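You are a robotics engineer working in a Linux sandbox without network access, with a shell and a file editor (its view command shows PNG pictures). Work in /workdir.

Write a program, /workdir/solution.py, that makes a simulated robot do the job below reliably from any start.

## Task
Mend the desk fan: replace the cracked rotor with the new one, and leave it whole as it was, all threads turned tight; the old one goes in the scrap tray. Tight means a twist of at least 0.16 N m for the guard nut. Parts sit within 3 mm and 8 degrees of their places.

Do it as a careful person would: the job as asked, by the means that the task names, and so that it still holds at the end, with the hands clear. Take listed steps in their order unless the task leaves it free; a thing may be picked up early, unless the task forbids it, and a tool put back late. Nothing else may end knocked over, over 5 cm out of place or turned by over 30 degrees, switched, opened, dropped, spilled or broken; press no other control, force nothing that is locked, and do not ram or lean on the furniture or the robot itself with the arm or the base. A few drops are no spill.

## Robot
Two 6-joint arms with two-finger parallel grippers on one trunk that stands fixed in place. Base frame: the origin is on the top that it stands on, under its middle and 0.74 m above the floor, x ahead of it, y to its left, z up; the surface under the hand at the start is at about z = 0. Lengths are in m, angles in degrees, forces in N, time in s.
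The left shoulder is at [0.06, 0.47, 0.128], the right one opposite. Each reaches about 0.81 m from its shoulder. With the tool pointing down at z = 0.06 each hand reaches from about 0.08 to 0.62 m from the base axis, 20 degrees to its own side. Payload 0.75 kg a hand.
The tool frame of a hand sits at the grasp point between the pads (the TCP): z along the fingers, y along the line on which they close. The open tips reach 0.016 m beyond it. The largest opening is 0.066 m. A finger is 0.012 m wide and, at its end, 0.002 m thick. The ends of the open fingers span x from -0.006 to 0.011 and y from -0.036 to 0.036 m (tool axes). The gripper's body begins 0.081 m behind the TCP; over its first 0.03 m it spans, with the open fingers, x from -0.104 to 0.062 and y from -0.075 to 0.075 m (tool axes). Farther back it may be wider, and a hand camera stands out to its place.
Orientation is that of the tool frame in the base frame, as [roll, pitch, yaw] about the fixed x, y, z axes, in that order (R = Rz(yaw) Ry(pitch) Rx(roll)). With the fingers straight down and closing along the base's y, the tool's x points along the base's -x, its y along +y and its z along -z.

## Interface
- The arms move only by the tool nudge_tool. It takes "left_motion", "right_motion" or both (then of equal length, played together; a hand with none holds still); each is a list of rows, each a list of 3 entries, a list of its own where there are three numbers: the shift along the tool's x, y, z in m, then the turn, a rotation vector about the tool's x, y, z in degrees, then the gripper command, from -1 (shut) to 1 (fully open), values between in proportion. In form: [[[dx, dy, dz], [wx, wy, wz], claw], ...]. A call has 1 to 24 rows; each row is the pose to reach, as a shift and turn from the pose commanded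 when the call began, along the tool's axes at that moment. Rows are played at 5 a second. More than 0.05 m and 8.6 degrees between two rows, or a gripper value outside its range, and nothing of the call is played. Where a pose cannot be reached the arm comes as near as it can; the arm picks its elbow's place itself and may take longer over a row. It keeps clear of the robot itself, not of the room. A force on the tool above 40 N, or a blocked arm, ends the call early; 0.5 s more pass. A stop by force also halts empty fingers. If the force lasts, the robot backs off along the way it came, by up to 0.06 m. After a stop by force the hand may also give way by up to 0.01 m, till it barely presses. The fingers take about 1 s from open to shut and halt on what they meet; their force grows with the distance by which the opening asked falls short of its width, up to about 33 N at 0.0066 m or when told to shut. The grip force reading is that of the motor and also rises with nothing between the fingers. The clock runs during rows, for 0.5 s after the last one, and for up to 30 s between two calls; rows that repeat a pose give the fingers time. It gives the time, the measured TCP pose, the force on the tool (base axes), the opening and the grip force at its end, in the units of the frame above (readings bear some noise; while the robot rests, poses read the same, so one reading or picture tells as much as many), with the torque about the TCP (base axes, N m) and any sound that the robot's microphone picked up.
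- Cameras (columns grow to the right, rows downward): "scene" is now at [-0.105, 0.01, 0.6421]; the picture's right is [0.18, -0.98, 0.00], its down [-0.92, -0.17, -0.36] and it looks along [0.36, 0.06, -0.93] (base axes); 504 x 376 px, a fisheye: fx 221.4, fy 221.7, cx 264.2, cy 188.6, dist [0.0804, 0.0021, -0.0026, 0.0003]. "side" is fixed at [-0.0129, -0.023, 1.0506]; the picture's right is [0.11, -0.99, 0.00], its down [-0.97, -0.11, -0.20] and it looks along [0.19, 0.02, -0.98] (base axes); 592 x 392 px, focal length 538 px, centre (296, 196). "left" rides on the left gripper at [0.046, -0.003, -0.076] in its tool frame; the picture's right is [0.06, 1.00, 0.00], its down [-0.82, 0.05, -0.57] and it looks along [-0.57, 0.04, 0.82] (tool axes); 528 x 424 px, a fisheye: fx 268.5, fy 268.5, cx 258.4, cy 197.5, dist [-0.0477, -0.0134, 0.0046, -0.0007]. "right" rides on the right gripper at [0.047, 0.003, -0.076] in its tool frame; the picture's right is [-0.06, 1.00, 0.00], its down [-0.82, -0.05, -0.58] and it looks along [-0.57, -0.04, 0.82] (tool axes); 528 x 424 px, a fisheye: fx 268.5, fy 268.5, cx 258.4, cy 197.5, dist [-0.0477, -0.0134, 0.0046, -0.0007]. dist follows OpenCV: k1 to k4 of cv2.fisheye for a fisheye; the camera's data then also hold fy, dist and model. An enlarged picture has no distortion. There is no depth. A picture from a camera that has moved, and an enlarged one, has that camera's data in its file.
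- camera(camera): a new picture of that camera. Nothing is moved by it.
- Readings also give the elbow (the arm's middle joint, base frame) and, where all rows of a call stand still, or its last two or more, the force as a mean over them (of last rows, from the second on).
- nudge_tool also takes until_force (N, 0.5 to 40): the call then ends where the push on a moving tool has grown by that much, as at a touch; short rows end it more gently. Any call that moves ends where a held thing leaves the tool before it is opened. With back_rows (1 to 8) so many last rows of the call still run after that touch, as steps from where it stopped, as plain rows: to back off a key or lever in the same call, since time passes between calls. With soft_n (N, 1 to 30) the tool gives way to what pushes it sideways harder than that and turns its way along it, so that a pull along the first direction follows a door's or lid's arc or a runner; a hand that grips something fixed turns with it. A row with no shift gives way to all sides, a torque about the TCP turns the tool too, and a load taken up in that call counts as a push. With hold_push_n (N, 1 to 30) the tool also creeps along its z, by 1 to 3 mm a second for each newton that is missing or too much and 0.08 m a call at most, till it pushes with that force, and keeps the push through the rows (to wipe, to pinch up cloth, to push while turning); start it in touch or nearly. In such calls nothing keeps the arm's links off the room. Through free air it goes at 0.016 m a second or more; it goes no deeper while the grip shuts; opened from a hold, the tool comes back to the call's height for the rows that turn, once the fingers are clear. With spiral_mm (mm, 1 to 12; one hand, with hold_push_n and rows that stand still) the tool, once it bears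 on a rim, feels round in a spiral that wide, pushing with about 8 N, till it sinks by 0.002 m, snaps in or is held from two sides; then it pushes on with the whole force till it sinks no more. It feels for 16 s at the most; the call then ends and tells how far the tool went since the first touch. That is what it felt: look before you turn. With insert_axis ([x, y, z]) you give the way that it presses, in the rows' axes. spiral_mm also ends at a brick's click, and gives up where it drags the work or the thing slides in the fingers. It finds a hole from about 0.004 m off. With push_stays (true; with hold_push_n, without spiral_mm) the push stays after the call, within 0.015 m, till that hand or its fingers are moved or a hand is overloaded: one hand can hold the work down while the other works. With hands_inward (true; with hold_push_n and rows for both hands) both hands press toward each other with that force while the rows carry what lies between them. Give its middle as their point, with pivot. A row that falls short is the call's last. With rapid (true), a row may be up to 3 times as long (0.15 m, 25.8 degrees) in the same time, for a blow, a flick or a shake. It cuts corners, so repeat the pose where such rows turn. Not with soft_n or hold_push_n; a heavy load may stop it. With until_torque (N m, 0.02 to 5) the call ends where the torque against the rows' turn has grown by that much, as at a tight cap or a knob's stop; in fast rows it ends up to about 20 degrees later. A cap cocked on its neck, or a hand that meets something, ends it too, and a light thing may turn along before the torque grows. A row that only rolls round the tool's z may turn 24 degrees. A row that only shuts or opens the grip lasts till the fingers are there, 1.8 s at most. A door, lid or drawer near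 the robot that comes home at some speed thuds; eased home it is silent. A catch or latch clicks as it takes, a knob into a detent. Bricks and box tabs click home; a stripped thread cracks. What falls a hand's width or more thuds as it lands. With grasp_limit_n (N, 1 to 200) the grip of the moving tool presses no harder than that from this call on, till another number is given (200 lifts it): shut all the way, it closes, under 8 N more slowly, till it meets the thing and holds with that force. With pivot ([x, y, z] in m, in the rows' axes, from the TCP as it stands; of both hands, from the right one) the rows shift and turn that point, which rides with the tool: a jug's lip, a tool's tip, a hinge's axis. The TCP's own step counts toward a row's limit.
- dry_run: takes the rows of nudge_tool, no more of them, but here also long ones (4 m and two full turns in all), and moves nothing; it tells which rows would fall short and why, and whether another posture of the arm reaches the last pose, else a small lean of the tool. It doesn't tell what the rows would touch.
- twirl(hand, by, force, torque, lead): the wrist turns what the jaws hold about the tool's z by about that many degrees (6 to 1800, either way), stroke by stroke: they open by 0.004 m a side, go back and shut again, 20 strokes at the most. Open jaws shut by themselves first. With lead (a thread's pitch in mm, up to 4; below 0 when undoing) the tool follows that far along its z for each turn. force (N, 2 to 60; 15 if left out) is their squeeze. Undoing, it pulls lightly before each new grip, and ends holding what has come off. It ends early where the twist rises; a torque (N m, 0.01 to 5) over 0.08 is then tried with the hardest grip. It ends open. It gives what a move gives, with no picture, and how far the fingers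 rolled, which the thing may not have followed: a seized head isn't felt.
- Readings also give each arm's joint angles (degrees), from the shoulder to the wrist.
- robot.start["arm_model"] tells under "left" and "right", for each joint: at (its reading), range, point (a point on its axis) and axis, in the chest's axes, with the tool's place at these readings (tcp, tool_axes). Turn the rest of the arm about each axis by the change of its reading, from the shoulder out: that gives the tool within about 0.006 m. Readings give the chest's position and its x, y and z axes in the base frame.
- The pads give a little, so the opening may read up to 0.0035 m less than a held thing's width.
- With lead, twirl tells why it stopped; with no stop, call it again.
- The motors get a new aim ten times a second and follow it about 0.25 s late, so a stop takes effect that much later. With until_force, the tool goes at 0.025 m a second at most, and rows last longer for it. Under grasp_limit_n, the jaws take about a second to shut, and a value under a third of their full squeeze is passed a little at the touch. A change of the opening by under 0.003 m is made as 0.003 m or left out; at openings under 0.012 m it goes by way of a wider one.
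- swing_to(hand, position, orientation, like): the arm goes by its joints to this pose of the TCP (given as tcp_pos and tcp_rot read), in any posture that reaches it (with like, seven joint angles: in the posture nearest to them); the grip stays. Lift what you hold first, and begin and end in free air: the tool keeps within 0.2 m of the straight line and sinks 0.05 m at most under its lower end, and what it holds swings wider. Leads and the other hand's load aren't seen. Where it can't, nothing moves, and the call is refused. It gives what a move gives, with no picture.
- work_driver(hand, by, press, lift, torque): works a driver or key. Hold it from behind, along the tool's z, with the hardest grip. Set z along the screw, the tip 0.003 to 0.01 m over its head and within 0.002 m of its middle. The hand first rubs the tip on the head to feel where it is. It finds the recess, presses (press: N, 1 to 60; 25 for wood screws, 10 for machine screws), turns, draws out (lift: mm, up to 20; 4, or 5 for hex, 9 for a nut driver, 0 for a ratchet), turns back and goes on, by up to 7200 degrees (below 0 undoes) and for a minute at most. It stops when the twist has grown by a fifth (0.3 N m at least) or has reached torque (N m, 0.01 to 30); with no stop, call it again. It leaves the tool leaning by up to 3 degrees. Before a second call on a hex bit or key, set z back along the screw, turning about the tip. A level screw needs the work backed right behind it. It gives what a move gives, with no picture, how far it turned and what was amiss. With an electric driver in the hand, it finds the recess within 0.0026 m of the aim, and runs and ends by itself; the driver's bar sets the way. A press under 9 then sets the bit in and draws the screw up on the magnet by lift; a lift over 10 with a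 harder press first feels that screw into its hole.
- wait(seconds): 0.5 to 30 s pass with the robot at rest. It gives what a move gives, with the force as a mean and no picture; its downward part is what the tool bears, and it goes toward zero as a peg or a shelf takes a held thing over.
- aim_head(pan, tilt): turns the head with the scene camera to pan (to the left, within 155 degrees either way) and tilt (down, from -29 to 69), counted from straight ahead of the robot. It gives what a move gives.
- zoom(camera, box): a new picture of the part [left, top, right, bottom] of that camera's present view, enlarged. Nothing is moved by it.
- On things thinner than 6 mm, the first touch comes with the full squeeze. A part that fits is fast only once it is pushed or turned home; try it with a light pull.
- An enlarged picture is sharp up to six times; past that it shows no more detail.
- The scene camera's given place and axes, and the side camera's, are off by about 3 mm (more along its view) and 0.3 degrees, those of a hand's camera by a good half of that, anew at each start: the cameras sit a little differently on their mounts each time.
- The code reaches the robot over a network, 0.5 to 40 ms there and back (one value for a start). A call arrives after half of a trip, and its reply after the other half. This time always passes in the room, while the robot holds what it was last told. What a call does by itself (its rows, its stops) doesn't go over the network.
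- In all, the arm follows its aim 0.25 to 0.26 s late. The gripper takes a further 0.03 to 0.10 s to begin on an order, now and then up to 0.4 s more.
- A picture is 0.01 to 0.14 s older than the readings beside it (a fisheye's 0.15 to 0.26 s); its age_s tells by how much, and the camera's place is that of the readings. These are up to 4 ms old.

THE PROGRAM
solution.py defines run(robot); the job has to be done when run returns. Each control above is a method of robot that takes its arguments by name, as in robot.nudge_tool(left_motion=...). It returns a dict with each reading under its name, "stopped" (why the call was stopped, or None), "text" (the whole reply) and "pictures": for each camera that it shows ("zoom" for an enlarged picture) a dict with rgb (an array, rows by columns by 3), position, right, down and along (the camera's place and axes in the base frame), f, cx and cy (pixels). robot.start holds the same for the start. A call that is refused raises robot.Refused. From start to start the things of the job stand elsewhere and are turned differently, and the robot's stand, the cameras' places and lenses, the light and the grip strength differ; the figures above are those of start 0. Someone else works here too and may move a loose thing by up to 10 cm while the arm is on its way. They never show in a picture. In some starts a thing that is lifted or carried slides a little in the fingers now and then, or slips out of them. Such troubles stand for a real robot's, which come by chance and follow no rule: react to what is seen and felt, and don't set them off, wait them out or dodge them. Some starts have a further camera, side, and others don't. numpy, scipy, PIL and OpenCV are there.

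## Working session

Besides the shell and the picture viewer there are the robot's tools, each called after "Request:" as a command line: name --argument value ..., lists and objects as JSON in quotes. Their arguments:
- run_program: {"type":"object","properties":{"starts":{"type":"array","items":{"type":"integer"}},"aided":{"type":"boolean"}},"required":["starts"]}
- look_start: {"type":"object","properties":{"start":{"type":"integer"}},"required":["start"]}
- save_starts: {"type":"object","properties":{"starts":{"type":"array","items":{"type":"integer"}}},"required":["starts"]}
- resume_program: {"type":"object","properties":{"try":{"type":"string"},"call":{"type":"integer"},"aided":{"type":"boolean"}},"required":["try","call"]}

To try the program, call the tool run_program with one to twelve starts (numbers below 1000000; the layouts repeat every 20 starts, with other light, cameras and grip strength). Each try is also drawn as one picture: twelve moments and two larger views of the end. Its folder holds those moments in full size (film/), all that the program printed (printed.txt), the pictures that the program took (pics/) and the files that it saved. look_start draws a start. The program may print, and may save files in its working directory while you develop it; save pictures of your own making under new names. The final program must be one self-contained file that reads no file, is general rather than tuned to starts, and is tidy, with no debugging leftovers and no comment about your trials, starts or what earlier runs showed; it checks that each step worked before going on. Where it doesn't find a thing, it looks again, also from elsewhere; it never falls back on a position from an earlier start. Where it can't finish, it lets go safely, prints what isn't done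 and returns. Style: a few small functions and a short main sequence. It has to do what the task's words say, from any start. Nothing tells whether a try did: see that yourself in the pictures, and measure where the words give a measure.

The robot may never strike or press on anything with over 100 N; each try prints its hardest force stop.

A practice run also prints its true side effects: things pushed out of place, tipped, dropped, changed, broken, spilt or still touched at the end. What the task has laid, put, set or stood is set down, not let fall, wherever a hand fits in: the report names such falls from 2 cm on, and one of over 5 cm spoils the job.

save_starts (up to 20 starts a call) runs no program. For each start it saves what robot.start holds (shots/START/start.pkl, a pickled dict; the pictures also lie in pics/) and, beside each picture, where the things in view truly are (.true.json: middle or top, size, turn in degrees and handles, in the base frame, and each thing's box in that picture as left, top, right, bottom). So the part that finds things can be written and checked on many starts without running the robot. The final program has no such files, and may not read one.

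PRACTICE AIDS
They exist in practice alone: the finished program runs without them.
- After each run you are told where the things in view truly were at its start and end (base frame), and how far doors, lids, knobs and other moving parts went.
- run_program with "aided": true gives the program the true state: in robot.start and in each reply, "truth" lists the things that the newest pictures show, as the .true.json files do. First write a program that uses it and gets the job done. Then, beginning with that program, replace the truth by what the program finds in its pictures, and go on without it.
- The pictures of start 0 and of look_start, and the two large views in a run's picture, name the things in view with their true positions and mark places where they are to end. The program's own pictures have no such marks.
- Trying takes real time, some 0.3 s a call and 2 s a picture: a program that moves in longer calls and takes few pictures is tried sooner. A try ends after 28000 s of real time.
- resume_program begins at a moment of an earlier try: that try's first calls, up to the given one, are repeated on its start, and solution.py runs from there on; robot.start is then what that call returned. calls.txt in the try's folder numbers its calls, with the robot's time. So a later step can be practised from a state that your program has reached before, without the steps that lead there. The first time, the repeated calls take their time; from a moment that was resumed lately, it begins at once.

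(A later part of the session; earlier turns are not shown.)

```bash
cd /workdir; ls; wc -l src/*; cat src/1_geometry.py; cat src/2_vision.py
```

```text
bak
dev
pics
runs
sets
shots
solution.py
src
start0
tmp_a.txt
tmp_b.txt
tmp_hang.png
tmp_m.png
   81 src/1_geometry.py
  331 src/2_vision.py
  265 src/3_hand.py
  118 src/4_bench.py
  457 src/5_steps.py
 1252 total
"""Mends a desk fan: nuts and guard off, cracked rotor to the scrap tray, new rotor on, guard and nuts back.

Poses are 4 x 4 matrices in the base frame; lengths are in m, angles in degrees. The fan's frame has its origin in
the top face of the seated guard and its x axis through the two studs. Parts are found by colour with the scene
camera and measured by fitting their outlines. The arms read a little off, so each hand measures a part again with
its own camera, close up, before it touches it.
"""
from collections import namedtuple
from itertools import product

import cv2
import numpy as np
from numpy.linalg import inv, norm
from scipy.spatial.transform import Rotation


class Trouble(Exception):
    """A step did not work out."""


# ---------------------------------------------------------------- Poses

UP = np.array([0.0, 0.0, 1.0])


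def turn(vector):
    return Rotation.from_rotvec(vector, degrees=True).as_matrix()


def turn_of(rotation):
    return Rotation.from_matrix(rotation).as_rotvec(degrees=True)


def pose(position=(0, 0, 0), rotation=np.eye(3)):
    T = np.eye(4)
    T[:3, :3], T[:3, 3] = rotation, position
    return T


def spin(yaw):
    return pose(rotation=turn(UP * yaw))


def above(T, height):
    return pose(UP * height) @ T


def apply(T, points):
    return np.asarray(points) @ T[:3, :3].T + T[:3, 3]


def moved(T, step):
    return pose(T[:3, 3] + step[:3], turn(step[3:]) @ T[:3, :3])


def offset(T, start):
    """The shift and turn, in base axes, that lead from start to T."""
    return np.r_[T[:3, 3] - start[:3, 3], turn_of(T[:3, :3] @ start[:3, :3].T)]


def bearing(vector):
    return np.degrees(np.arctan2(vector[1], vector[0]))


def wrapped(angle, period=360):
    return (angle + period / 2) % period - period / 2


def apart(A, B):
    return norm(A[:2, 3] - B[:2, 3])


def tilt_of(T):
    return np.degrees(np.arccos(np.clip(T[2, 2], -1, 1)))


def hand_down(yaw, lean=0.0):
    """A tool that points down, with its camera opposite to yaw and leaning back to that side."""
    return spin(yaw) @ pose(rotation=turn([0, 180 - lean, 0]))


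# ---------------------------------------------------------------- Pictures

GREY, YELLOW, BLUE, PALE, BRIGHT, RED, DARK = range(7)


def tones(r, g, b):
    """A map for each of these colours, one below the other, that drops by about 1 where that colour ends."""
    grey = 0.6 * np.min([r, g, b], 0) - np.max([r, g, b], 0)
    return np.vstack([grey / 45, (np.minimum(r, g) - b) / 72, (b - g) / 35, (r + g) / 100, (r + g + b) / 150, (r - g) / 40, -g / 70])


def is_mat(r, g, b):
    return (g > 1.2 * r) & (g > 40) & (b < 1.13 * g) & (b > 0.75 * g)


class View:
    """A picture with its camera, white-balanced on the mat; hand is the one that carries the camera."""

    def __init__(self, picture, hand=None, gain=None):
        self.eye = np.array(picture['position'])
        self.axes = np.array([picture['right'], picture['down'], picture['along']])
        self.focal = np.array([picture['f'], picture.get('fy', picture['f'])])
        self.centre = np.array([picture['cx'], picture['cy']])
        self.fisheye = picture['dist'] if picture.get('model') == 'fisheye' else None
        self.hand = hand
        if hand:
            self.tool, self.opening, self.eye = hand.at, hand.opening, apply(hand.at, hand.eye)
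            self.axes = self.axes @ (hand.as_read(hand.at) @ inv(hand.at))[:3, :3]
        rgb = picture['rgb'].astype(np.float32)
        if gain is None:
            mat = rgb[is_mat(*rgb.transpose(2, 0, 1))]
            gain = [105, 165, 160] / np.median(mat, 0) if len(mat) > 500 else np.ones(3)
        self.gain = gain
        self.rgb = (rgb * gain).astype(np.float32)
        self.tones = tones(*cv2.split(self.rgb))
        self.size = np.array(rgb.shape[1::-1])

    def bent(self, angle):
        return angle * np.polyval([*self.fisheye[::-1], 1], angle**2)

    def pixels(self, points):
        q = (np.asarray(points) - self.eye) @ self.axes.T
        if self.fisheye is None:
            return self.centre + self.focal * q[..., :2] / np.maximum(q[..., 2:], 1e-6)
        r = norm(q[..., :2], axis=-1, keepdims=True) + 1e-12
        return self.centre + self.focal * q[..., :2] / r * self.bent(np.arctan2(r, q[..., 2:]))

    def sample(self, pixels, colours):
        """The tones of these colours at these pixels."""
        u, v = cv2.split(np.clip(pixels, 0, self.size - 1).astype(np.float32))
        return cv2.remap(self.tones, u, v + np.float32(self.size[1] * colours), cv2.INTER_LINEAR)

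    def shows(self, points):
        """Which points are in the picture and not behind the fingers."""
        uv = self.pixels(points)
        inside = np.all((uv > 4) & (uv < self.size - 5), -1)
        if not self.hand:
            return inside
        if self.fisheye is not None:
            inside &= norm(uv - self.centre, axis=-1) < 0.93 * self.focal[0]
        eye = apply(inv(self.tool), self.eye)
        ray = apply(inv(self.tool), points) - eye
        slope = ray / np.maximum(-ray[..., :1], 1e-6)
        front, back = eye + slope * (eye[0] - 0.006), eye + slope * (eye[0] + 0.009)
        outside = np.maximum(np.abs(front[..., 1]) - self.opening / 2, 0)
        finger = (np.abs(back[..., 1]) > self.opening / 2 - 0.002) & (front[..., 2] < np.maximum(0.025 - 0.8 * outside, -0.005))
        return inside & ~finger & (front[..., 2] > -0.062)


CELL = 0.003
TABLE = np.stack(np.meshgrid(np.arange(-0.21, 0.68, CELL), np.arange(-0.56, 0.56, CELL), [0.0], indexing='ij'), -1)[:, :, 0]


def distances(point):
    return norm(TABLE[..., :2] - point[:2], axis=-1)


def plan_view(view, colour, level):
    """Where that colour is seen on a level plane, as a mask over TABLE."""
    points = TABLE + UP * level
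    plan = cv2.remap(view.rgb, view.pixels(points).astype(np.float32), None, cv2.INTER_LINEAR)
    return (colour(*cv2.split(plan)) & view.shows(points)).astype(np.uint8)


def patches(view, part):
    """The middles of the clearest patches that have the part's colour and about its size."""
    mask, width = plan_view(view, part.colour, part.level).astype(np.float32), part.size / CELL
    score = cv2.GaussianBlur(mask, (0, 0), width / 3) - cv2.GaussianBlur(mask, (0, 0), width / 1.5)
    peaks = (score == cv2.dilate(score, np.ones((int(width) | 1,) * 2))) & (score > 0.07)
    return TABLE[peaks][np.argsort(-score[peaks])[:6], :2]


# ---------------------------------------------------------------- Outlines of the parts
# An outline is a table of edge points: position, tangent, outward direction and the colour inside.

STUD, PITCH, THREAD = 0.09, 0.001, 2180  # the studs: m from the middle, m a turn, and degrees from tight to free


def edge_table(points, tangents, outward, colour):
    return np.hstack([points, *(np.zeros((len(points), 1)) + c for c in (tangents, outward, colour))])


def circle(radius, z, colour, count, side=1):
    a = (np.arange(count) + 0.5) * 2 * np.pi / count
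    outward = np.stack([np.cos(a), np.sin(a), 0 * a], 1)
    return edge_table(outward * radius + UP * z, np.cross(UP, outward), side * outward, colour)


def line(a, b, outward, colour, count):
    a, along = np.array(a), np.subtract(b, a)
    return edge_table(a + np.outer((np.arange(count) + 0.5) / count, along), along / norm(along), outward, colour)


def facing(edges, eye):
    return np.sum(edges[:, 6:9] * (eye - edges[:, :3]), 1) > 0


def slab(edges, thickness, eye, bevel=0.0):
    """The silhouette of a plate with these top edges: of a side that faces the eye, the lower edge shows."""
    edges = edges.copy()
    edges[:, 2] -= np.where(facing(edges, eye), thickness - bevel, bevel)
    side = np.cross(edges[:, 3:6], eye - edges[:, :3])
    side *= np.sign(np.sum(side * edges[:, 6:9], 1, keepdims=True)) / norm(side, axis=1, keepdims=True)
    edges[:, :3] += bevel * (side - edges[:, 6:9])
    return edges


def lugs(z, colour):
    ends = [line((0.1022 * s, -0.01, z), (0.1022 * s, 0.01, z), (s, 0, 0), colour, 7) for s in (-1, 1)]
    sides = [line((0.081 * s, 0.0119 * t, z), (0.1 * s, 0.0119 * t, z), (0, t, 0), colour, 7) for s in (-1, 1) for t in (-1, 1)]
    return np.vstack(ends + sides)


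def drum(eye, radius, bottom, top):
    """The silhouette of a yellow cylinder round the z axis, from any side."""
    rims, ends = np.vstack([circle(radius, z, YELLOW, int(3700 * radius)) for z in (bottom, top)]), np.repeat([-1, 1], int(3700 * radius))
    shown = facing(rims, eye) != (ends * (eye[2] - rims[:, 2]) > 0)
    rims[:, 8] = ends
    across, count = radius * np.cross(UP, eye) / norm(eye[:2]), int(800 * (top - bottom) * (norm(eye[:2]) / norm(eye))**4)
    return np.vstack([rims[shown], *(line(side + UP * bottom, side + UP * top, side / radius, YELLOW, count) for side in (across, -across))])


def beside(edges, eye, radius, bottom, top):
    """The edge points that are seen neither before nor behind that cylinder."""
    rays = edges[:, :3] + np.linspace(-0.02, 0.02, 41)[:, None, None] * (edges[:, :3] - eye) / norm(eye)
    return edges[~np.any((norm(rays[..., :2], axis=-1) < radius + 0.0005) & (rays[..., 2] > bottom) & (rays[..., 2] < top), 0)]


def nut_edges(eye):
    disc, skirt = (0.01315, 0.005, 0.015), (0.0078, 0.0, 0.005)
    bore = circle(0.0031, 0.0153 * (eye[2] > 0), YELLOW, 16 * (abs(eye[2]) > 0.4 * norm(eye)), -1)
    return np.vstack([beside(drum(eye, *disc), eye, *skirt), beside(drum(eye, *skirt), eye, *disc), bore])


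def guard_edges(eye):
    rim = circle(0.075, 0, GREY, 120)
    return slab(np.vstack([rim[np.abs(rim[:, 1]) > 0.016], circle(0.0704, 0, GREY, 100, -1), lugs(0, GREY)]), 0.004, eye)


def housing_edges(eye):
    rim, inner = circle(0.0753, -0.004, BLUE, 120), circle(0.0716, -0.004, BRIGHT, 200, -1)
    rim[facing(rim, eye), 9:] = BRIGHT
    return np.vstack([rim[np.abs(rim[:, 1]) > 0.016], inner[facing(inner, eye)], slab(lugs(-0.004, BLUE), 0.008, eye, 0.0015)])


def blade_edges():
    """The three blades' borders, from knots of radius (mm), angle and height (mm)."""
    knots = np.array([(20, -27.6, 0.6), (34, -28.7, 0.6), (48, -27, 0.7), (61.5, -21.4, 0.9), (64.4, 12, 6),
                      (64.3, 43, 10.1), (57.3, 73.3, 13.8), (45, 62.5, 13.3), (33, 54.4, 13.3), (20, 48.2, 13)])
    borders = []
    for first, t in ((0, np.linspace(0.2, 0.85, 9)), (3, np.linspace(0.15, 0.97, 22)), (6, np.linspace(0.05, 0.75, 9))):
        curve = np.polyfit(np.linspace(0, 1, 4), knots[first:first + 4], 3)[::-1]
        r, a, z = np.polynomial.polynomial.polyval([t, t + 0.001], curve)
        for b in np.radians([a, a + 120, a + 240]):
            p, q = np.stack([r * np.cos(b), r * np.sin(b), z], -1) / 1000
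            along = (q - p) / norm(q - p, axis=1, keepdims=True)
            borders.append(edge_table(p, along, np.cross(along, UP), PALE))
    return np.vstack(borders)


def tray_edges(eye):
    sides = [(turn(UP * a)[:, 0], turn(UP * a)[:, 1]) for a in (0, 90, 180, 270)]
    rim = [line(0.088 * n - 0.07 * t + 0.03 * UP, 0.088 * n + 0.07 * t + 0.03 * UP, n, RED, 20) for n, t in sides]
    return slab(np.vstack(rim), 0.03, eye)


def hidden(edges, eye, disc, radius):
    """Which edge points lie behind a disc with that pose."""
    a, b = apply(inv(disc), eye), apply(inv(disc), edges[:, :3])
    return (norm(a + (b - a) * a[2] / (a[2] - b[:, 2:]), axis=1) < radius) & (b[:, 2] < 0)


def rotor_edges(eye):
    return BLADES[~hidden(BLADES, eye, pose(UP * 0.028), 0.019)]


BLADES = blade_edges()
FINGERS = np.vstack([line(np.multiply(a, (1, s, 1)), np.multiply(b, (1, s, 1)), np.multiply(outward, (1, s, 1)), DARK, count)
                     for s in (-1, 1) for a, b, outward, count in (
                         ((-0.0013, 0.033, 0.0135), (-0.0111, 0.033, -0.043), (0, -1, 0), 14),
                         ((0.0, 0.033, 0.0163), (0.007, 0.033, 0.0163), (0, -1, 0), 5),
                         ((0.0096, 0.0352, 0.014), (0.017, 0.043, -0.016), (1, 0, 0), 12))])

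# A part shows in a plan view as a patch of some colour, level and size, whose middle is within slack of its own.
# period is that of its symmetry (0 if round), rest the height of its origin when it stands on the mat, grip the
# height of the TCP over that origin, and width what the fingers read on it.
Part = namedtuple('Part', 'name edges colour level size slack period rest grip width', defaults=(0.0, 0.0, 0.0))
NUT = Part('nut', nut_edges, lambda r, g, b: (r > b + 55) & (g > b + 40) & (b < 0.6 * r),
           0.012, 0.026, 0.012, 0, 0.0, 0.0225, 0.0246)
GUARD = Part('guard', guard_edges, lambda r, g, b: (g < 140) & (g < r + 42) & (r < g + 15) & (b < g + 15),
             0.006, 0.15, 0.02, 180, 0.004, 0.020, 0.0344)
NEW_ROTOR = Part('new rotor', rotor_edges, lambda r, g, b: (r > 165) & (np.abs(r - b) < 35),
                 0.01, 0.125, 0.02, 120, 0.0, 0.0335, 0.0324)
OLD_ROTOR = NEW_ROTOR._replace(name='cracked rotor', colour=lambda r, g, b: (r > b + 30) & (g > b + 15) & (b > 0.5 * r))
HOUSING = Part('fan', housing_edges, lambda r, g, b: (b > g + 15) | (g < r + 42) & (r < g + 35) & (b < 160),
               0.08, 0.17, 0.035, 180, 0.099)
COVERED_FAN = HOUSING._replace(edges=guard_edges)
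TRAY = Part('scrap tray', tray_edges, lambda r, g, b: r > g + 50, 0.02, 0.2, 0.025, 90)


def behind(part, disc, radius):
    """The part without the edges that a disc hides; disc is its pose in the part's frame."""
    def edges(eye):
        table = part.edges(eye)
        return table[~hidden(table, eye, disc, radius)]
    return part._replace(edges=edges)


def placed(part, T):
    """The part with its outline moved to T."""
    def edges(eye):
        table = part.edges(apply(inv(T), eye))
        return np.hstack([apply(T, table[:, :3]), table[:, 3:6] @ T[:3, :3].T, table[:, 6:9] @ T[:3, :3].T, table[:, 9:]])
    return part._replace(edges=edges)


def about(part, x):
    """The part with its origin moved to the stud at x."""
    return placed(part, pose((-x, 0, 0)))


def with_nut(part, x, height):
    """The part with a nut on the stud at x, at that height over its seat."""
    rest, nut = behind(part, pose((x, 0, height + 0.01)), 0.017), placed(NUT, pose((x, 0, height)))
    return part._replace(edges=lambda eye: np.vstack([rest.edges(eye), nut.edges(eye)]))


def tipped(degrees):
    return pose(rotation=turn([degrees, 0, 0])) @ pose(-UP * 0.01)


# A nut lies upright, on its edge or on its head, each a quarter turn on from the last.
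NUT_LIES = [NUT, placed(NUT, tipped(90))._replace(period=360, rest=0.013, grip=0.012),
            placed(NUT, tipped(180))._replace(rest=0.005, grip=0.015)]


# ---------------------------------------------------------------- Fitting outlines to a picture

FAIR, GOOD = 0.42, 0.55  # the share of an outline that has to fit: where the part is expected, and where it is sought
BROAD = 0.1  # the size from which an outline shows a part's tilt


def seen_edges(view, T, outline):
    """The visible edge points, with their pixels and their outward normals in the picture."""
    edges = outline(apply(inv(T), view.eye))
    edges = edges[view.shows(apply(T, edges[:, :3]))]
    uv, along, out = (view.pixels(apply(T, edges[:, :3] + 1e-4 * d)) for d in (0, edges[:, 3:6], edges[:, 6:9]))
    normals = (along - uv)[:, ::-1] * [1, -1] / (norm(along - uv, axis=1, keepdims=True) + 1e-12)
    return edges, uv, normals * np.sign(np.sum(normals * (out - uv), 1, keepdims=True))


def nearest_steps(view, uv, normals, colours, reach):
    """How far along each normal the expected colour step lies (px), and how strong it is."""
    steps = np.arange(-reach - 1.5, reach + 1.6, 0.5)
    across, along = uv[:, None] + normals[:, None] * steps[:, None], (normals[:, ::-1] * [1, -1])[:, None]
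    profile = sum(view.sample(across + s * along, colours) for s in (-1, 0, 1)) / 3
    drop, steps = profile[:, :-4] - profile[:, 4:], steps[2:-2]
    peak = (drop[:, 1:-1] >= drop[:, :-2]) & (drop[:, 1:-1] > drop[:, 2:])
    best = 1 + np.argmax(np.minimum(drop[:, 1:-1], 1.5) * peak * (1 - 0.4 * (steps[1:-1] / reach)**2), 1)
    rows = np.arange(len(uv))
    a, b, c = (drop[rows, best + i] for i in (-1, 0, 1))
    return steps[best] + 0.25 * (a - c) / np.minimum(a - 2 * b + c, -1e-6), b * peak[rows, best - 1]


def refine(view, T, outline, spread, prior, reaches=(8, 6, 4, 3, 2, 2)):
    """The pose near T whose outline fits best, held to prior within spread, and which of its edge points fit."""
    trust = 1 / np.asarray(spread)**2
    for reach in reaches:
        edges, uv, normals = seen_edges(view, T, outline)
        if len(edges) < 12:
            return T, np.zeros(1)
        shift, strength = nearest_steps(view, uv, normals, edges[:, 9:], reach)
        J = np.stack([np.sum((view.pixels(apply(moved(T, step), edges[:, :3])) - uv) * normals, 1) / step.sum()
                      for step in np.diag([1e-4] * 3 + [0.05] * 3)], 1)
        x = np.zeros(6)
        for scale in np.geomspace(reach, max(0.5, reach / 4), 6):
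            weight = np.clip(2 * strength - 0.3, 0, 1) / (1 + ((shift - J @ x) / scale)**2)**2
            x = np.linalg.solve(J.T * weight @ J + np.diag(trust), J.T * weight @ shift - trust * offset(T, prior))
        T = moved(T, x)
    DEBUG.update(uv=uv, n=normals, shift=shift, miss=shift - J @ x, strength=strength, edges=edges, sd=np.sqrt(np.diag(inv(J.T * weight @ J + np.diag(trust)))))  #DEV
    return T, (np.abs(shift - J @ x) < 1) & (strength > 0.25)


def best_shift(view, T, outline, span):
    """The level shift of T, up to span, that lays its outline best on the picture: (score, pose)."""
    edges, _, normals = seen_edges(view, T, outline)
    if len(edges) < 12:
        return -1.0, T
    every = 1 + len(edges) // 120
    edges, normals = edges[::every], normals[::every]
    steps = np.linspace(-span, span, 1 + 2 * int(np.ceil(span * view.focal[0] / (3 * norm(T[:3, 3] - view.eye)))))
    shifts = np.stack(np.meshgrid(steps, steps, [0.0]), -1).reshape(-1, 3)
    uv = view.pixels(apply(T, edges[:, :3]) + shifts[:, None])
    contrast = view.sample(uv - 2 * normals, edges[:, 9]) - view.sample(uv + 2 * normals, edges[:, 9])
    scores = np.clip(contrast, -0.5, 1).sum(1) * every
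    return scores.max(), pose(shifts[scores.argmax()]) @ T


def fit(view, part, guess, span, yaw_span=0, rise=0.006, tilt=3.0):
    """The part's pose within about span, yaw_span, rise and tilt of guess, and the quality of the fit (0 to 1)."""
    yaws = np.linspace(-yaw_span, yaw_span, 1 + 2 * min(yaw_span // 3, 15)) if part.period else [0]
    spread = [span, span, rise] + [tilt if part.size > BROAD else 0.1] * 2 + [4 if part.period else 0.1]
    fits = [refine(view, guess, part.edges, spread, guess, (4, 3, 2, 2))]
    for z in np.linspace(-rise, rise, 3 if rise < 0.008 else 7):
        starts = sorted((best_shift(view, above(guess, z) @ spin(yaw), part.edges, span) for yaw in yaws), key=lambda s: -s[0])
        fits += [refine(view, T, part.edges, spread, pose(guess[:3, 3], T[:3, :3])) for _, T in starts[:2]]
    log_fit(view, part, guess, fits, spread)  #DEV
    T, fitting = max(fits, key=lambda found: found[1].sum() - ((found[0] - guess)[2, 3] / rise)**2)
    return T, fitting.mean()
```

```bash
cd /workdir; cat src/3_hand.py; cat src/4_bench.py
```

```text
# ---------------------------------------------------------------- Arms

STIFFNESS = np.array([150, 150, 250, 50, 80, 13])  # of the joints, in N m a radian
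OPEN, WRIST, ARM = 0.066, 0.2, 0.606  # the widest opening, TCP to wrist, and wrist to shoulder at full stretch
LOW, HIGH = 0.19, 0.33  # the heights at which a hand travels: over the fan, and over what stands behind it
NEAREST = 0.3  # the least distance from the shoulder at which it does so
WOUND, ROLL_AXIS = 166, np.array([0.001, 0, 0])  # how far the wrist rolls either way, and about which point of the tool
SAG, MOST_BIAS = np.array([0, 0, 0.004, 0, 0, 0]), np.array([0.007, 0.007, 0.007, 2, 2, 2])


def between(A, B, step=0.035):
    x = offset(B, A)
    count = int(max(1, np.ceil(norm(x[:3]) / step), np.ceil(norm(x[3:]) / 8)))
    return [moved(A, x * i / count) for i in range(1, count + 1)]


def play(paths, **options):
    """Moves the hands along their paths, in step; False where the torque that was asked for stopped them."""
    hand = next(iter(paths))
    for i in range(0, len(paths[hand]), 24):
        rows = {h.side + '_motion': [h.row(T) for T in path[i:i + 24]] for h, path in paths.items()}
        reply = hand.robot.nudge_tool(**rows, **options)
        stopped = reply['stopped'] or 'out of reach' * ('out of reach' in reply['text'])
        for h in (hand, hand.other):
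            h.read(reply)
            if 'force' in stopped or stopped and h in paths:
                h.aim = h.at
            elif h in paths:
                h.aim = paths[h][i:i + 24][-1]
        if 'torque' in stopped:
            return False
        if stopped:
            raise Trouble(stopped)
    return True


class Hand:
    """An arm with its gripper and camera. at is the tool's pose and aim the one commanded, both without the tilt
    by which the readings are off. eye is the camera's place in the tool frame, as the fingers in its picture show it.
    load is the part that it carries, held that part's pose in the tool frame, and put where it last stood each part.
    Nothing tall stands nearer than free_ahead."""

    def __init__(self, robot, side):
        self.robot, self.side, self.other = robot, side, None
        self.model = robot.start['arm_model'][side]
        self.shoulder = np.add(self.model['point'][1], robot.start['chest position'])
        self.inward = -np.sign(self.shoulder[1])
        self.tilt, self.bias, self.claw, self.heard = np.zeros(3), SAG, 1.0, set()
        self.load, self.held, self.put, self.free_ahead = None, np.eye(4), {}, 0.0
        self.read(robot.start)
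        self.aim = self.at
        view = View(robot.start['pictures'][side])
        fingers, fitting = refine(view, self.at, lambda eye: FINGERS, [0.003] * 3 + [0.05] * 3, self.at, (14, 10, 6, 4, 3, 2))
        self.eye = apply(inv(fingers if fitting.mean() > 0.6 else self.at), view.eye)
        log(side, 'camera at', f1(self.eye * 1000), f1(apply(inv(self.at), view.eye) * 1000), 'q %.2f' % fitting.mean())  #DEV

    def read(self, reply):
        position, angles, force, torque, self.joints, self.opening = (
            reply[f'{self.side}_{key}'] for key in ('tcp_pos', 'tcp_rot', 'force', 'wrist_torque', 'joint angles', 'opening'))
        T = pose(position, Rotation.from_euler('xyz', angles, degrees=True).as_matrix())
        self.at, self.force, self.twist = self.as_read(T, -1), np.array(force), -T[:3, 2] @ torque
        self.wound = self.inward * self.joints[6]
        self.heard |= {sound for sound in ('pop', 'snap') if sound in reply['text']}

    def row(self, T):
        step = inv(self.as_read(self.aim)) @ self.as_read(T)
        return [step[:3, 3].tolist(), turn_of(step[:3, :3]).tolist(), self.claw]

    def sync(self):
        """Parks, and commands that pose outright, since all rows count from the commanded one."""
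        self.park()
        T = self.as_read(self.aim)
        angles = Rotation.from_matrix(T[:3, :3]).as_euler('xyz', degrees=True)
        self.read(self.robot.swing_to(hand=self.side, position=T[:3, 3].tolist(), orientation=angles.tolist(), like=self.joints))

    # Poses

    def heading(self, T):
        return bearing(T[:3, 3] - self.shoulder)

    def reach(self, T):
        return norm(T[:2, 3] - self.shoulder[:2])

    def as_read(self, T, sign=1):
        """A pose of the tool as the arm reads it; sign -1 leads back."""
        return moved(T, np.r_[0, 0, 0, sign * turn(UP * self.heading(T)) @ self.tilt])

    def set_tilt(self, tilt):
        aim, at, self.tilt = self.as_read(self.aim), self.as_read(self.at), tilt
        self.aim, self.at = self.as_read(aim, -1), self.as_read(at, -1)
        log('  tilt', self.side, f1(self.tilt))  #DEV

    def level_by(self, T):
        """Learns the tilt of the readings from the measured pose of a level part; gives that pose without it."""
        seen = inv(self.at) @ T
        self.set_tilt(self.tilt + turn(-UP * self.heading(self.at)) @ np.degrees(np.cross(UP, T[:3, 2])))
        return self.at @ seen

    def facing(self, T, rolls=(0, 45, -45, 90, -90, 150, -150)):
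        """The pose T of the load, turned about its own axis so that the wrist comes to stand at the first of these
        rolls that suits the arm."""
        poses = [T @ spin(self.heading(T) - roll - bearing(-(T @ inv(self.held))[:, 0])) for roll in rolls]
        return next((P for P in poses if self.at_ease(above(P @ inv(self.held), 0.025))), poses[0])

    def raised(self, T, degrees):
        """T swung up about the shoulder."""
        axis = np.cross(T[:3, 3] - self.shoulder, UP)
        return pose(self.shoulder, turn(axis * degrees / norm(axis))) @ pose(-self.shoulder) @ T

    def at_ease(self, T):
        """Whether at T the arm is not stretched out, not folded back toward the wall, and not bent too far at the wrist."""
        T = self.as_read(T)
        wrist = (apply(T, -WRIST * UP) - self.shoulder) / ARM
        rise, fold = np.degrees([np.arcsin(wrist[2] / norm(wrist)), np.arccos(min(norm(wrist), 1))])
        forearm = turn(UP * bearing(wrist)) @ turn([0, fold - rise, 0])[:, 0]
        return fold > 15 and rise + fold < 92 and forearm @ T[:3, 2] > np.cos(np.radians(119))

    def leaning(self, T, lean):
        return moved(T, np.r_[0, 0, 0, turn(UP * self.heading(T)) @ [0, -lean, 0]])

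    def lean_for(self, T):
        """How far the arm asks the tool at T to lean toward the shoulder."""
        return next((lean for lean in sorted(range(-60, 60), key=abs) if self.at_ease(self.leaning(T, lean))), 0)

    def within_reach(self, T):
        return self.leaning(T, self.lean_for(T))

    def pushing(self, T, force):
        """The command beyond T at which the soft joints push with that force."""
        F, axes, points = np.eye(4), [], []
        for i in (0, 1, 3, 4, 5, 6):
            axes.append(F[:3, :3] @ self.model['axis'][i])
            points.append(apply(F, self.model['point'][i]))
            F = pose(points[-1], turn(axes[-1] * (self.joints[i] - self.model['at'][i]))) @ pose(-points[-1]) @ F
        levers = np.cross(axes, apply(F, self.model['tcp']) - np.array(points))
        give = levers @ force / STIFFNESS
        return moved(T, np.r_[give @ levers, np.degrees(give @ axes)])

    # Moves

    def follow(self, poses, step=0.035):
        """Goes straight from pose to pose, and comes to rest."""
        play({self: [T for A, B in zip([self.aim] + poses, poses) for T in between(A, B, step)] + poses[-1:]})

    def travel(self, T):
        """Takes the load, or the empty tool, to T: up, round the shoulder and down."""
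        T = self.within_reach(T @ inv(self.held))
        a, b = (np.r_[self.heading(P), max(self.reach(P), NEAREST), turn_of(hand_down(self.heading(P))[:3, :3].T @ P[:3, :3])]
                for P in (self.aim, T))
        count = int(np.ceil(max(abs(b[0] - a[0]) / 3.5 + norm(b[2:] - a[2:]) / 8, abs(b[1] - a[1]) / 0.03, 1)))
        way = [self.aloft(heading, reach, 0) @ pose(rotation=turn(twist)) for heading, reach, *twist in np.linspace(a, b, count + 1)]
        ahead = max(P[0, 3] for P in way) + 0.05 + (self.load.size / 2 if self.load else 0)
        height = max(self.aim[2, 3], T[2, 3], LOW if ahead < self.free_ahead else HIGH)
        self.follow([self.within_reach(above(P, height)) for P in way] + [T])

    def aloft(self, heading, reach, height, lean=0):
        return pose((*self.shoulder[:2], height)) @ spin(heading) @ pose((reach, 0, 0)) @ hand_down(0, lean)

    def lookout(self, heading, reach, lean=0):
        """Goes to a high pose; heading counts toward the other arm."""
        T = self.within_reach(self.aloft(self.inward * heading, reach, HIGH, lean))
        if norm(T - self.aim) > 0.001:
            self.travel(T @ self.held)

    def park(self):
        self.lookout(12, NEAREST)

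    def settle(self, T, within=0.001):
        """Brings the load, or the empty tool, to T. It comes from above, so that the shoulder's play is always
        taken up the same way, and learns how far off the arm comes to rest."""
        T = self.within_reach(T @ inv(self.held))
        for _ in range(6):
            miss = offset(T, self.at)
            if norm(miss[:2]) < within and abs(miss[2]) < max(within, 0.002) and norm(miss[3:]) < 1.5:
                break
            arc = [self.raised(moved(T, self.bias), a) for a in (3.5, 2, 1, 0.5, 0.2, 0, 0)]
            play({self: between(self.aim, arc[0]) + arc})
            self.bias = SAG + np.clip(self.bias - SAG + 0.7 * offset(T, self.at), -MOST_BIAS, MOST_BIAS)
        log('  settle', _, f1(offset(T, self.at) * K6), 'bias', f1(self.bias * K6))  #DEV
        if norm(offset(T, self.at)[:3]) > within + 0.004:
            self.bias = SAG
            raise Trouble(f'the {self.side} hand is blocked')

    def touch_down(self, stalls=2):
        """Sinks by small steps until the tool bears on something or stalls that often in a row; at first from the
        shoulder alone, which keeps it on its line."""
        heights = [self.at[2, 3]]
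        for step in range(17):
            if self.force[2] > 18 or step >= stalls and heights[-1 - stalls] - heights[-1] < 0.0012 * stalls:
                return
            self.follow([self.raised(self.aim, np.degrees(-0.004 / self.reach(self.at))) if step < 3 else above(self.aim, -0.004)])
            heights.append(self.at[2, 3])
            log('    sink', f1([1000 * (heights[-2] - heights[-1])]), f1(self.at[:3, 3] * 1000), self.force)  #DEV
        raise Trouble(f'the {self.load.name} finds nothing to stand on')

    def lift(self, height):
        """Swings up from the shoulder until the tool has risen that far."""
        goal = self.at[2, 3] + height
        for _ in range(12):
            missing = goal - self.at[2, 3]
            if missing > 0:
                self.follow([self.raised(self.aim, np.degrees((missing + 0.003) / self.reach(self.at)))], 0.008)

    def relax(self):
        """Takes back whatever the tool presses with."""
        self.follow([moved(self.at, self.bias)], 0.01)

    def roll(self, degrees, rate=22, pitch=0.0, centre=ROLL_AXIS, **options):
        """Screws the tool round the line along its z through centre."""
        angles, axis = np.linspace(0, degrees, 2 + int(abs(degrees) / rate))[1:], centre - ROLL_AXIS
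        return play({self: [self.aim @ pose(axis + UP * pitch * a / 360, turn(UP * a)) @ pose(-axis) for a in angles]}, **options)

    def spread(self, opening):
        self.claw = float(np.clip(2 * opening / OPEN - 1, -1, 1))
        play({self: [self.aim] * 2})

    def shut(self, width):
        self.spread(0)
        if abs(self.opening - width) > 0.003:
            raise Trouble(f'the {self.side} fingers hold {self.opening:.4f} m, not {width} m')

    def carry(self, part, T):
        self.load, self.held = part, inv(self.at) @ T

    def unload(self):
        self.load, self.held = None, np.eye(4)

    def release(self):
        """Opens the fingers and draws them back."""
        self.relax()
        self.unload()
        if self.claw == -1:
            self.spread(self.opening + 0.014)
        self.lift(0.004)
        self.follow([self.aim @ pose(-UP * 0.035)], 0.01)

    # Sight

    def look(self):
        return View(self.robot.camera(camera=self.side)['pictures'][self.side], self)

    def check_load(self):
        """Measures anew how the load sits in the fingers, where it may slide and tip; gives the picture."""
        view = self.look()
        if not self.load:
            return view
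        T, quality = None, 0.0
        for tip in (0, 12, -12, 24, -24) if self.load.size > BROAD else [0]:
            if quality < 0.65:
                guess = self.at @ pose(UP * 0.01, turn([0, tip, 0])) @ pose(-UP * 0.01) @ self.held
                T, quality = max((T, quality), fit(view, self.load, guess, 0.008, 6, 0.005, 6), key=lambda found: found[1])
        if quality < FAIR:
            raise Trouble(f'the {self.load.name} has slipped')
        self.held = inv(self.at) @ T
        return view

    def measure(self, part, guess, span=0.006, yaw_span=0, rise=0.004, tilt=1.0, least=FAIR):
        """The pose of a part that lies near guess, as this arm finds it."""
        view = self.check_load()
        if self.load and self.load is not GUARD:
            part = behind(part, inv(guess) @ self.at @ self.held @ pose(UP * 0.009), self.load.size / 2 + 0.004)
        T, quality = fit(view, part, guess, span, yaw_span, rise, tilt)
        if quality < least:
            raise Trouble(f'the {part.name} is not where it was')
        return T
# ---------------------------------------------------------------- The bench as a whole

NUT_ROOM, GUARD_ROOM = 0.06, 0.125


class Bench:
    """The two hands, where the things were last seen, and how far the work has got."""

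    def __init__(self, robot):
        self.robot = robot
        self.hands = self.left, self.right = Hand(robot, 'left'), Hand(robot, 'right')
        self.left.other, self.right.other = self.right, self.left
        self.fan = self.home = None
        self.covered, self.on_fan = True, {'cracked rotor', -STUD, STUD}
        self.undone = {-STUD: 0, STUD: 0}

    def height(self, x):
        """How far the nut on the stud at x stands over its seat."""
        return PITCH * np.clip(self.undone[x], 0, THREAD) / 360

    def outline(self, part=COVERED_FAN, studs=(-STUD, STUD)):
        """The fan with the nuts that are on these studs."""
        for x in self.on_fan.intersection(studs):
            part = with_nut(part, x, self.height(x))
        return part

    def hand_at(self, x):
        return self.right if x > 0 else self.left

    def nearer_hand(self, T):
        return min(self.hands, key=lambda hand: hand.reach(T))

    def park(self):
        for hand in self.hands:
            hand.park()

    def sync(self):
        for hand in self.hands:
            hand.sync()

    def scene(self, pan=0, tilt=62):
        self.robot.aim_head(pan=pan, tilt=tilt)
        return View(self.robot.camera(camera='scene')['pictures']['scene'])

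    def views(self):
        """Ever more pictures of the bench: from the head, then from the free hands."""
        self.park()
        for pan in (0, -35, 35):
            yield self.scene(pan)
        for hand in self.hands:
            if not hand.load:
                for heading, reach in ((30, 0.33), (60, 0.4), (85, 0.34)):
                    hand.lookout(heading, reach, 10)
                    yield hand.look()
                hand.park()

    def enlarged(self, view, T, radius):
        half = int(np.clip(view.focal[0] * radius / norm(T[:3, 3] - view.eye), 44, 150))
        u, v = np.clip(view.pixels(T[:3, 3]), half, view.size - half).astype(int).tolist()
        reply = self.robot.zoom(camera=view.hand.side if view.hand else 'scene', box=[u - half, v - half, u + half, v + half])
        return View(reply['pictures']['zoom'], view.hand, view.gain)

    def match(self, view, shapes, place):
        """Which of these shapes of a part fits best near that place: (quality, shape, pose)."""
        close, best = self.enlarged(view, place, 0.11 + shapes[0].slack), (0.0, None, None)
        for shape in shapes:
            if best[0] < 0.9:
                guess = pose((*place[:2, 3], max(place[2, 3], shape.rest))) @ spin(bearing(place[:, 0]))
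                T, quality = fit(close, shape, guess, shape.slack, shape.period // 2, 0.004, 1)
                if quality > best[0] + 0.05:
                    best = quality, shape, pose((*T[:2, 3], guess[2, 3])) @ spin(bearing(T[:, 0]))
        return best

    def search(self, shapes, likely=(), hand=None):
        """Which of these shapes of a part is seen on the bench, within that hand's reach, and its pose. It is sought
        where it was put, at the likely places, and wherever its colour shows."""
        part = shapes[0]
        likely = [h.put[part.name] for h in self.hands if part.name in h.put and hand in (h, None)] + list(likely)
        for view in self.views():
            for place in likely + [pose((*xy, part.rest)) @ spin(-90) for xy in patches(view, part)]:
                in_sight = view.shows(apply(place, circle(part.size / 2, 0, DARK, 20)[:, :3])).mean() >= 0.9
                if in_sight and (not hand or hand.reach(place) < 0.68):
                    quality, shape, T = self.match(view, shapes, place)
                    if quality > GOOD:
                        self.park()
                        return shape, T
        raise Trouble(f'the {part.name} is not to be seen')

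    def find(self, part, *likely):
        return self.search([part], likely)[1]

    def find_fan(self):
        """Finds the fan, and sees whether its guard is on."""
        self.sync()
        shapes = [self.outline(COVERED_FAN), self.outline(HOUSING)]
        shape, fan = self.search(shapes, [] if self.fan is None else [self.fan])
        along = [0, -1, 0, 0] if self.fan is None else self.fan[:, 0]
        self.covered, self.fan = shape is shapes[0], fan if fan[:, 0] @ along > 0 else fan @ spin(180)
        self.home = self.fan if self.home is None else self.home

    def free_spot(self, hand, radius):
        """A pose on the mat with that much room round it, handy for the hand and well clear of tall things. A spot
        for a nut leaves room for the guard."""
        mat = cv2.morphologyEx(plan_view(self.scene(), is_mat, 0), cv2.MORPH_CLOSE, np.ones((3, 3)))
        to_things, to_back = (cv2.distanceTransform(np.ascontiguousarray(m), cv2.DIST_L2, 5) * CELL
                              for m in (mat, np.maximum.accumulate(mat[::-1])[::-1]))
        self.left.free_ahead = self.right.free_ahead = TABLE[(to_back == 0) & (np.abs(TABLE[..., 1]) < 0.33), 0].min(initial=0.6)
        log('  free ahead %.3f' % hand.free_ahead)  #DEV
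        to_fan, to_pole = distances(self.fan[:, 3]), distances(np.zeros(2))
        for hand, radius in ((self.nearer_hand(self.fan), GUARD_ROOM), (hand, radius))[radius == GUARD_ROOM:]:
            reach = distances(hand.shoulder)
            margin = np.min([to_things - radius, to_back - 0.15, to_fan - 0.215, to_pole - 0.18, TABLE[..., 0], reach - 0.28, 0.5 - reach], 0)
            best = np.unravel_index(np.argmax(np.minimum(margin, 0.01) - 0.02 * (to_pole + to_fan)), margin.shape)
            to_things = np.minimum(to_things, distances(TABLE[best]) - radius + 0.02)
            log('  spot', f1(TABLE[best] * 1000), 'margin %.3f' % margin[best])  #DEV
        if margin[best] < -0.025:
            raise Trouble('there is no room on the mat')
        return pose(TABLE[best])
```

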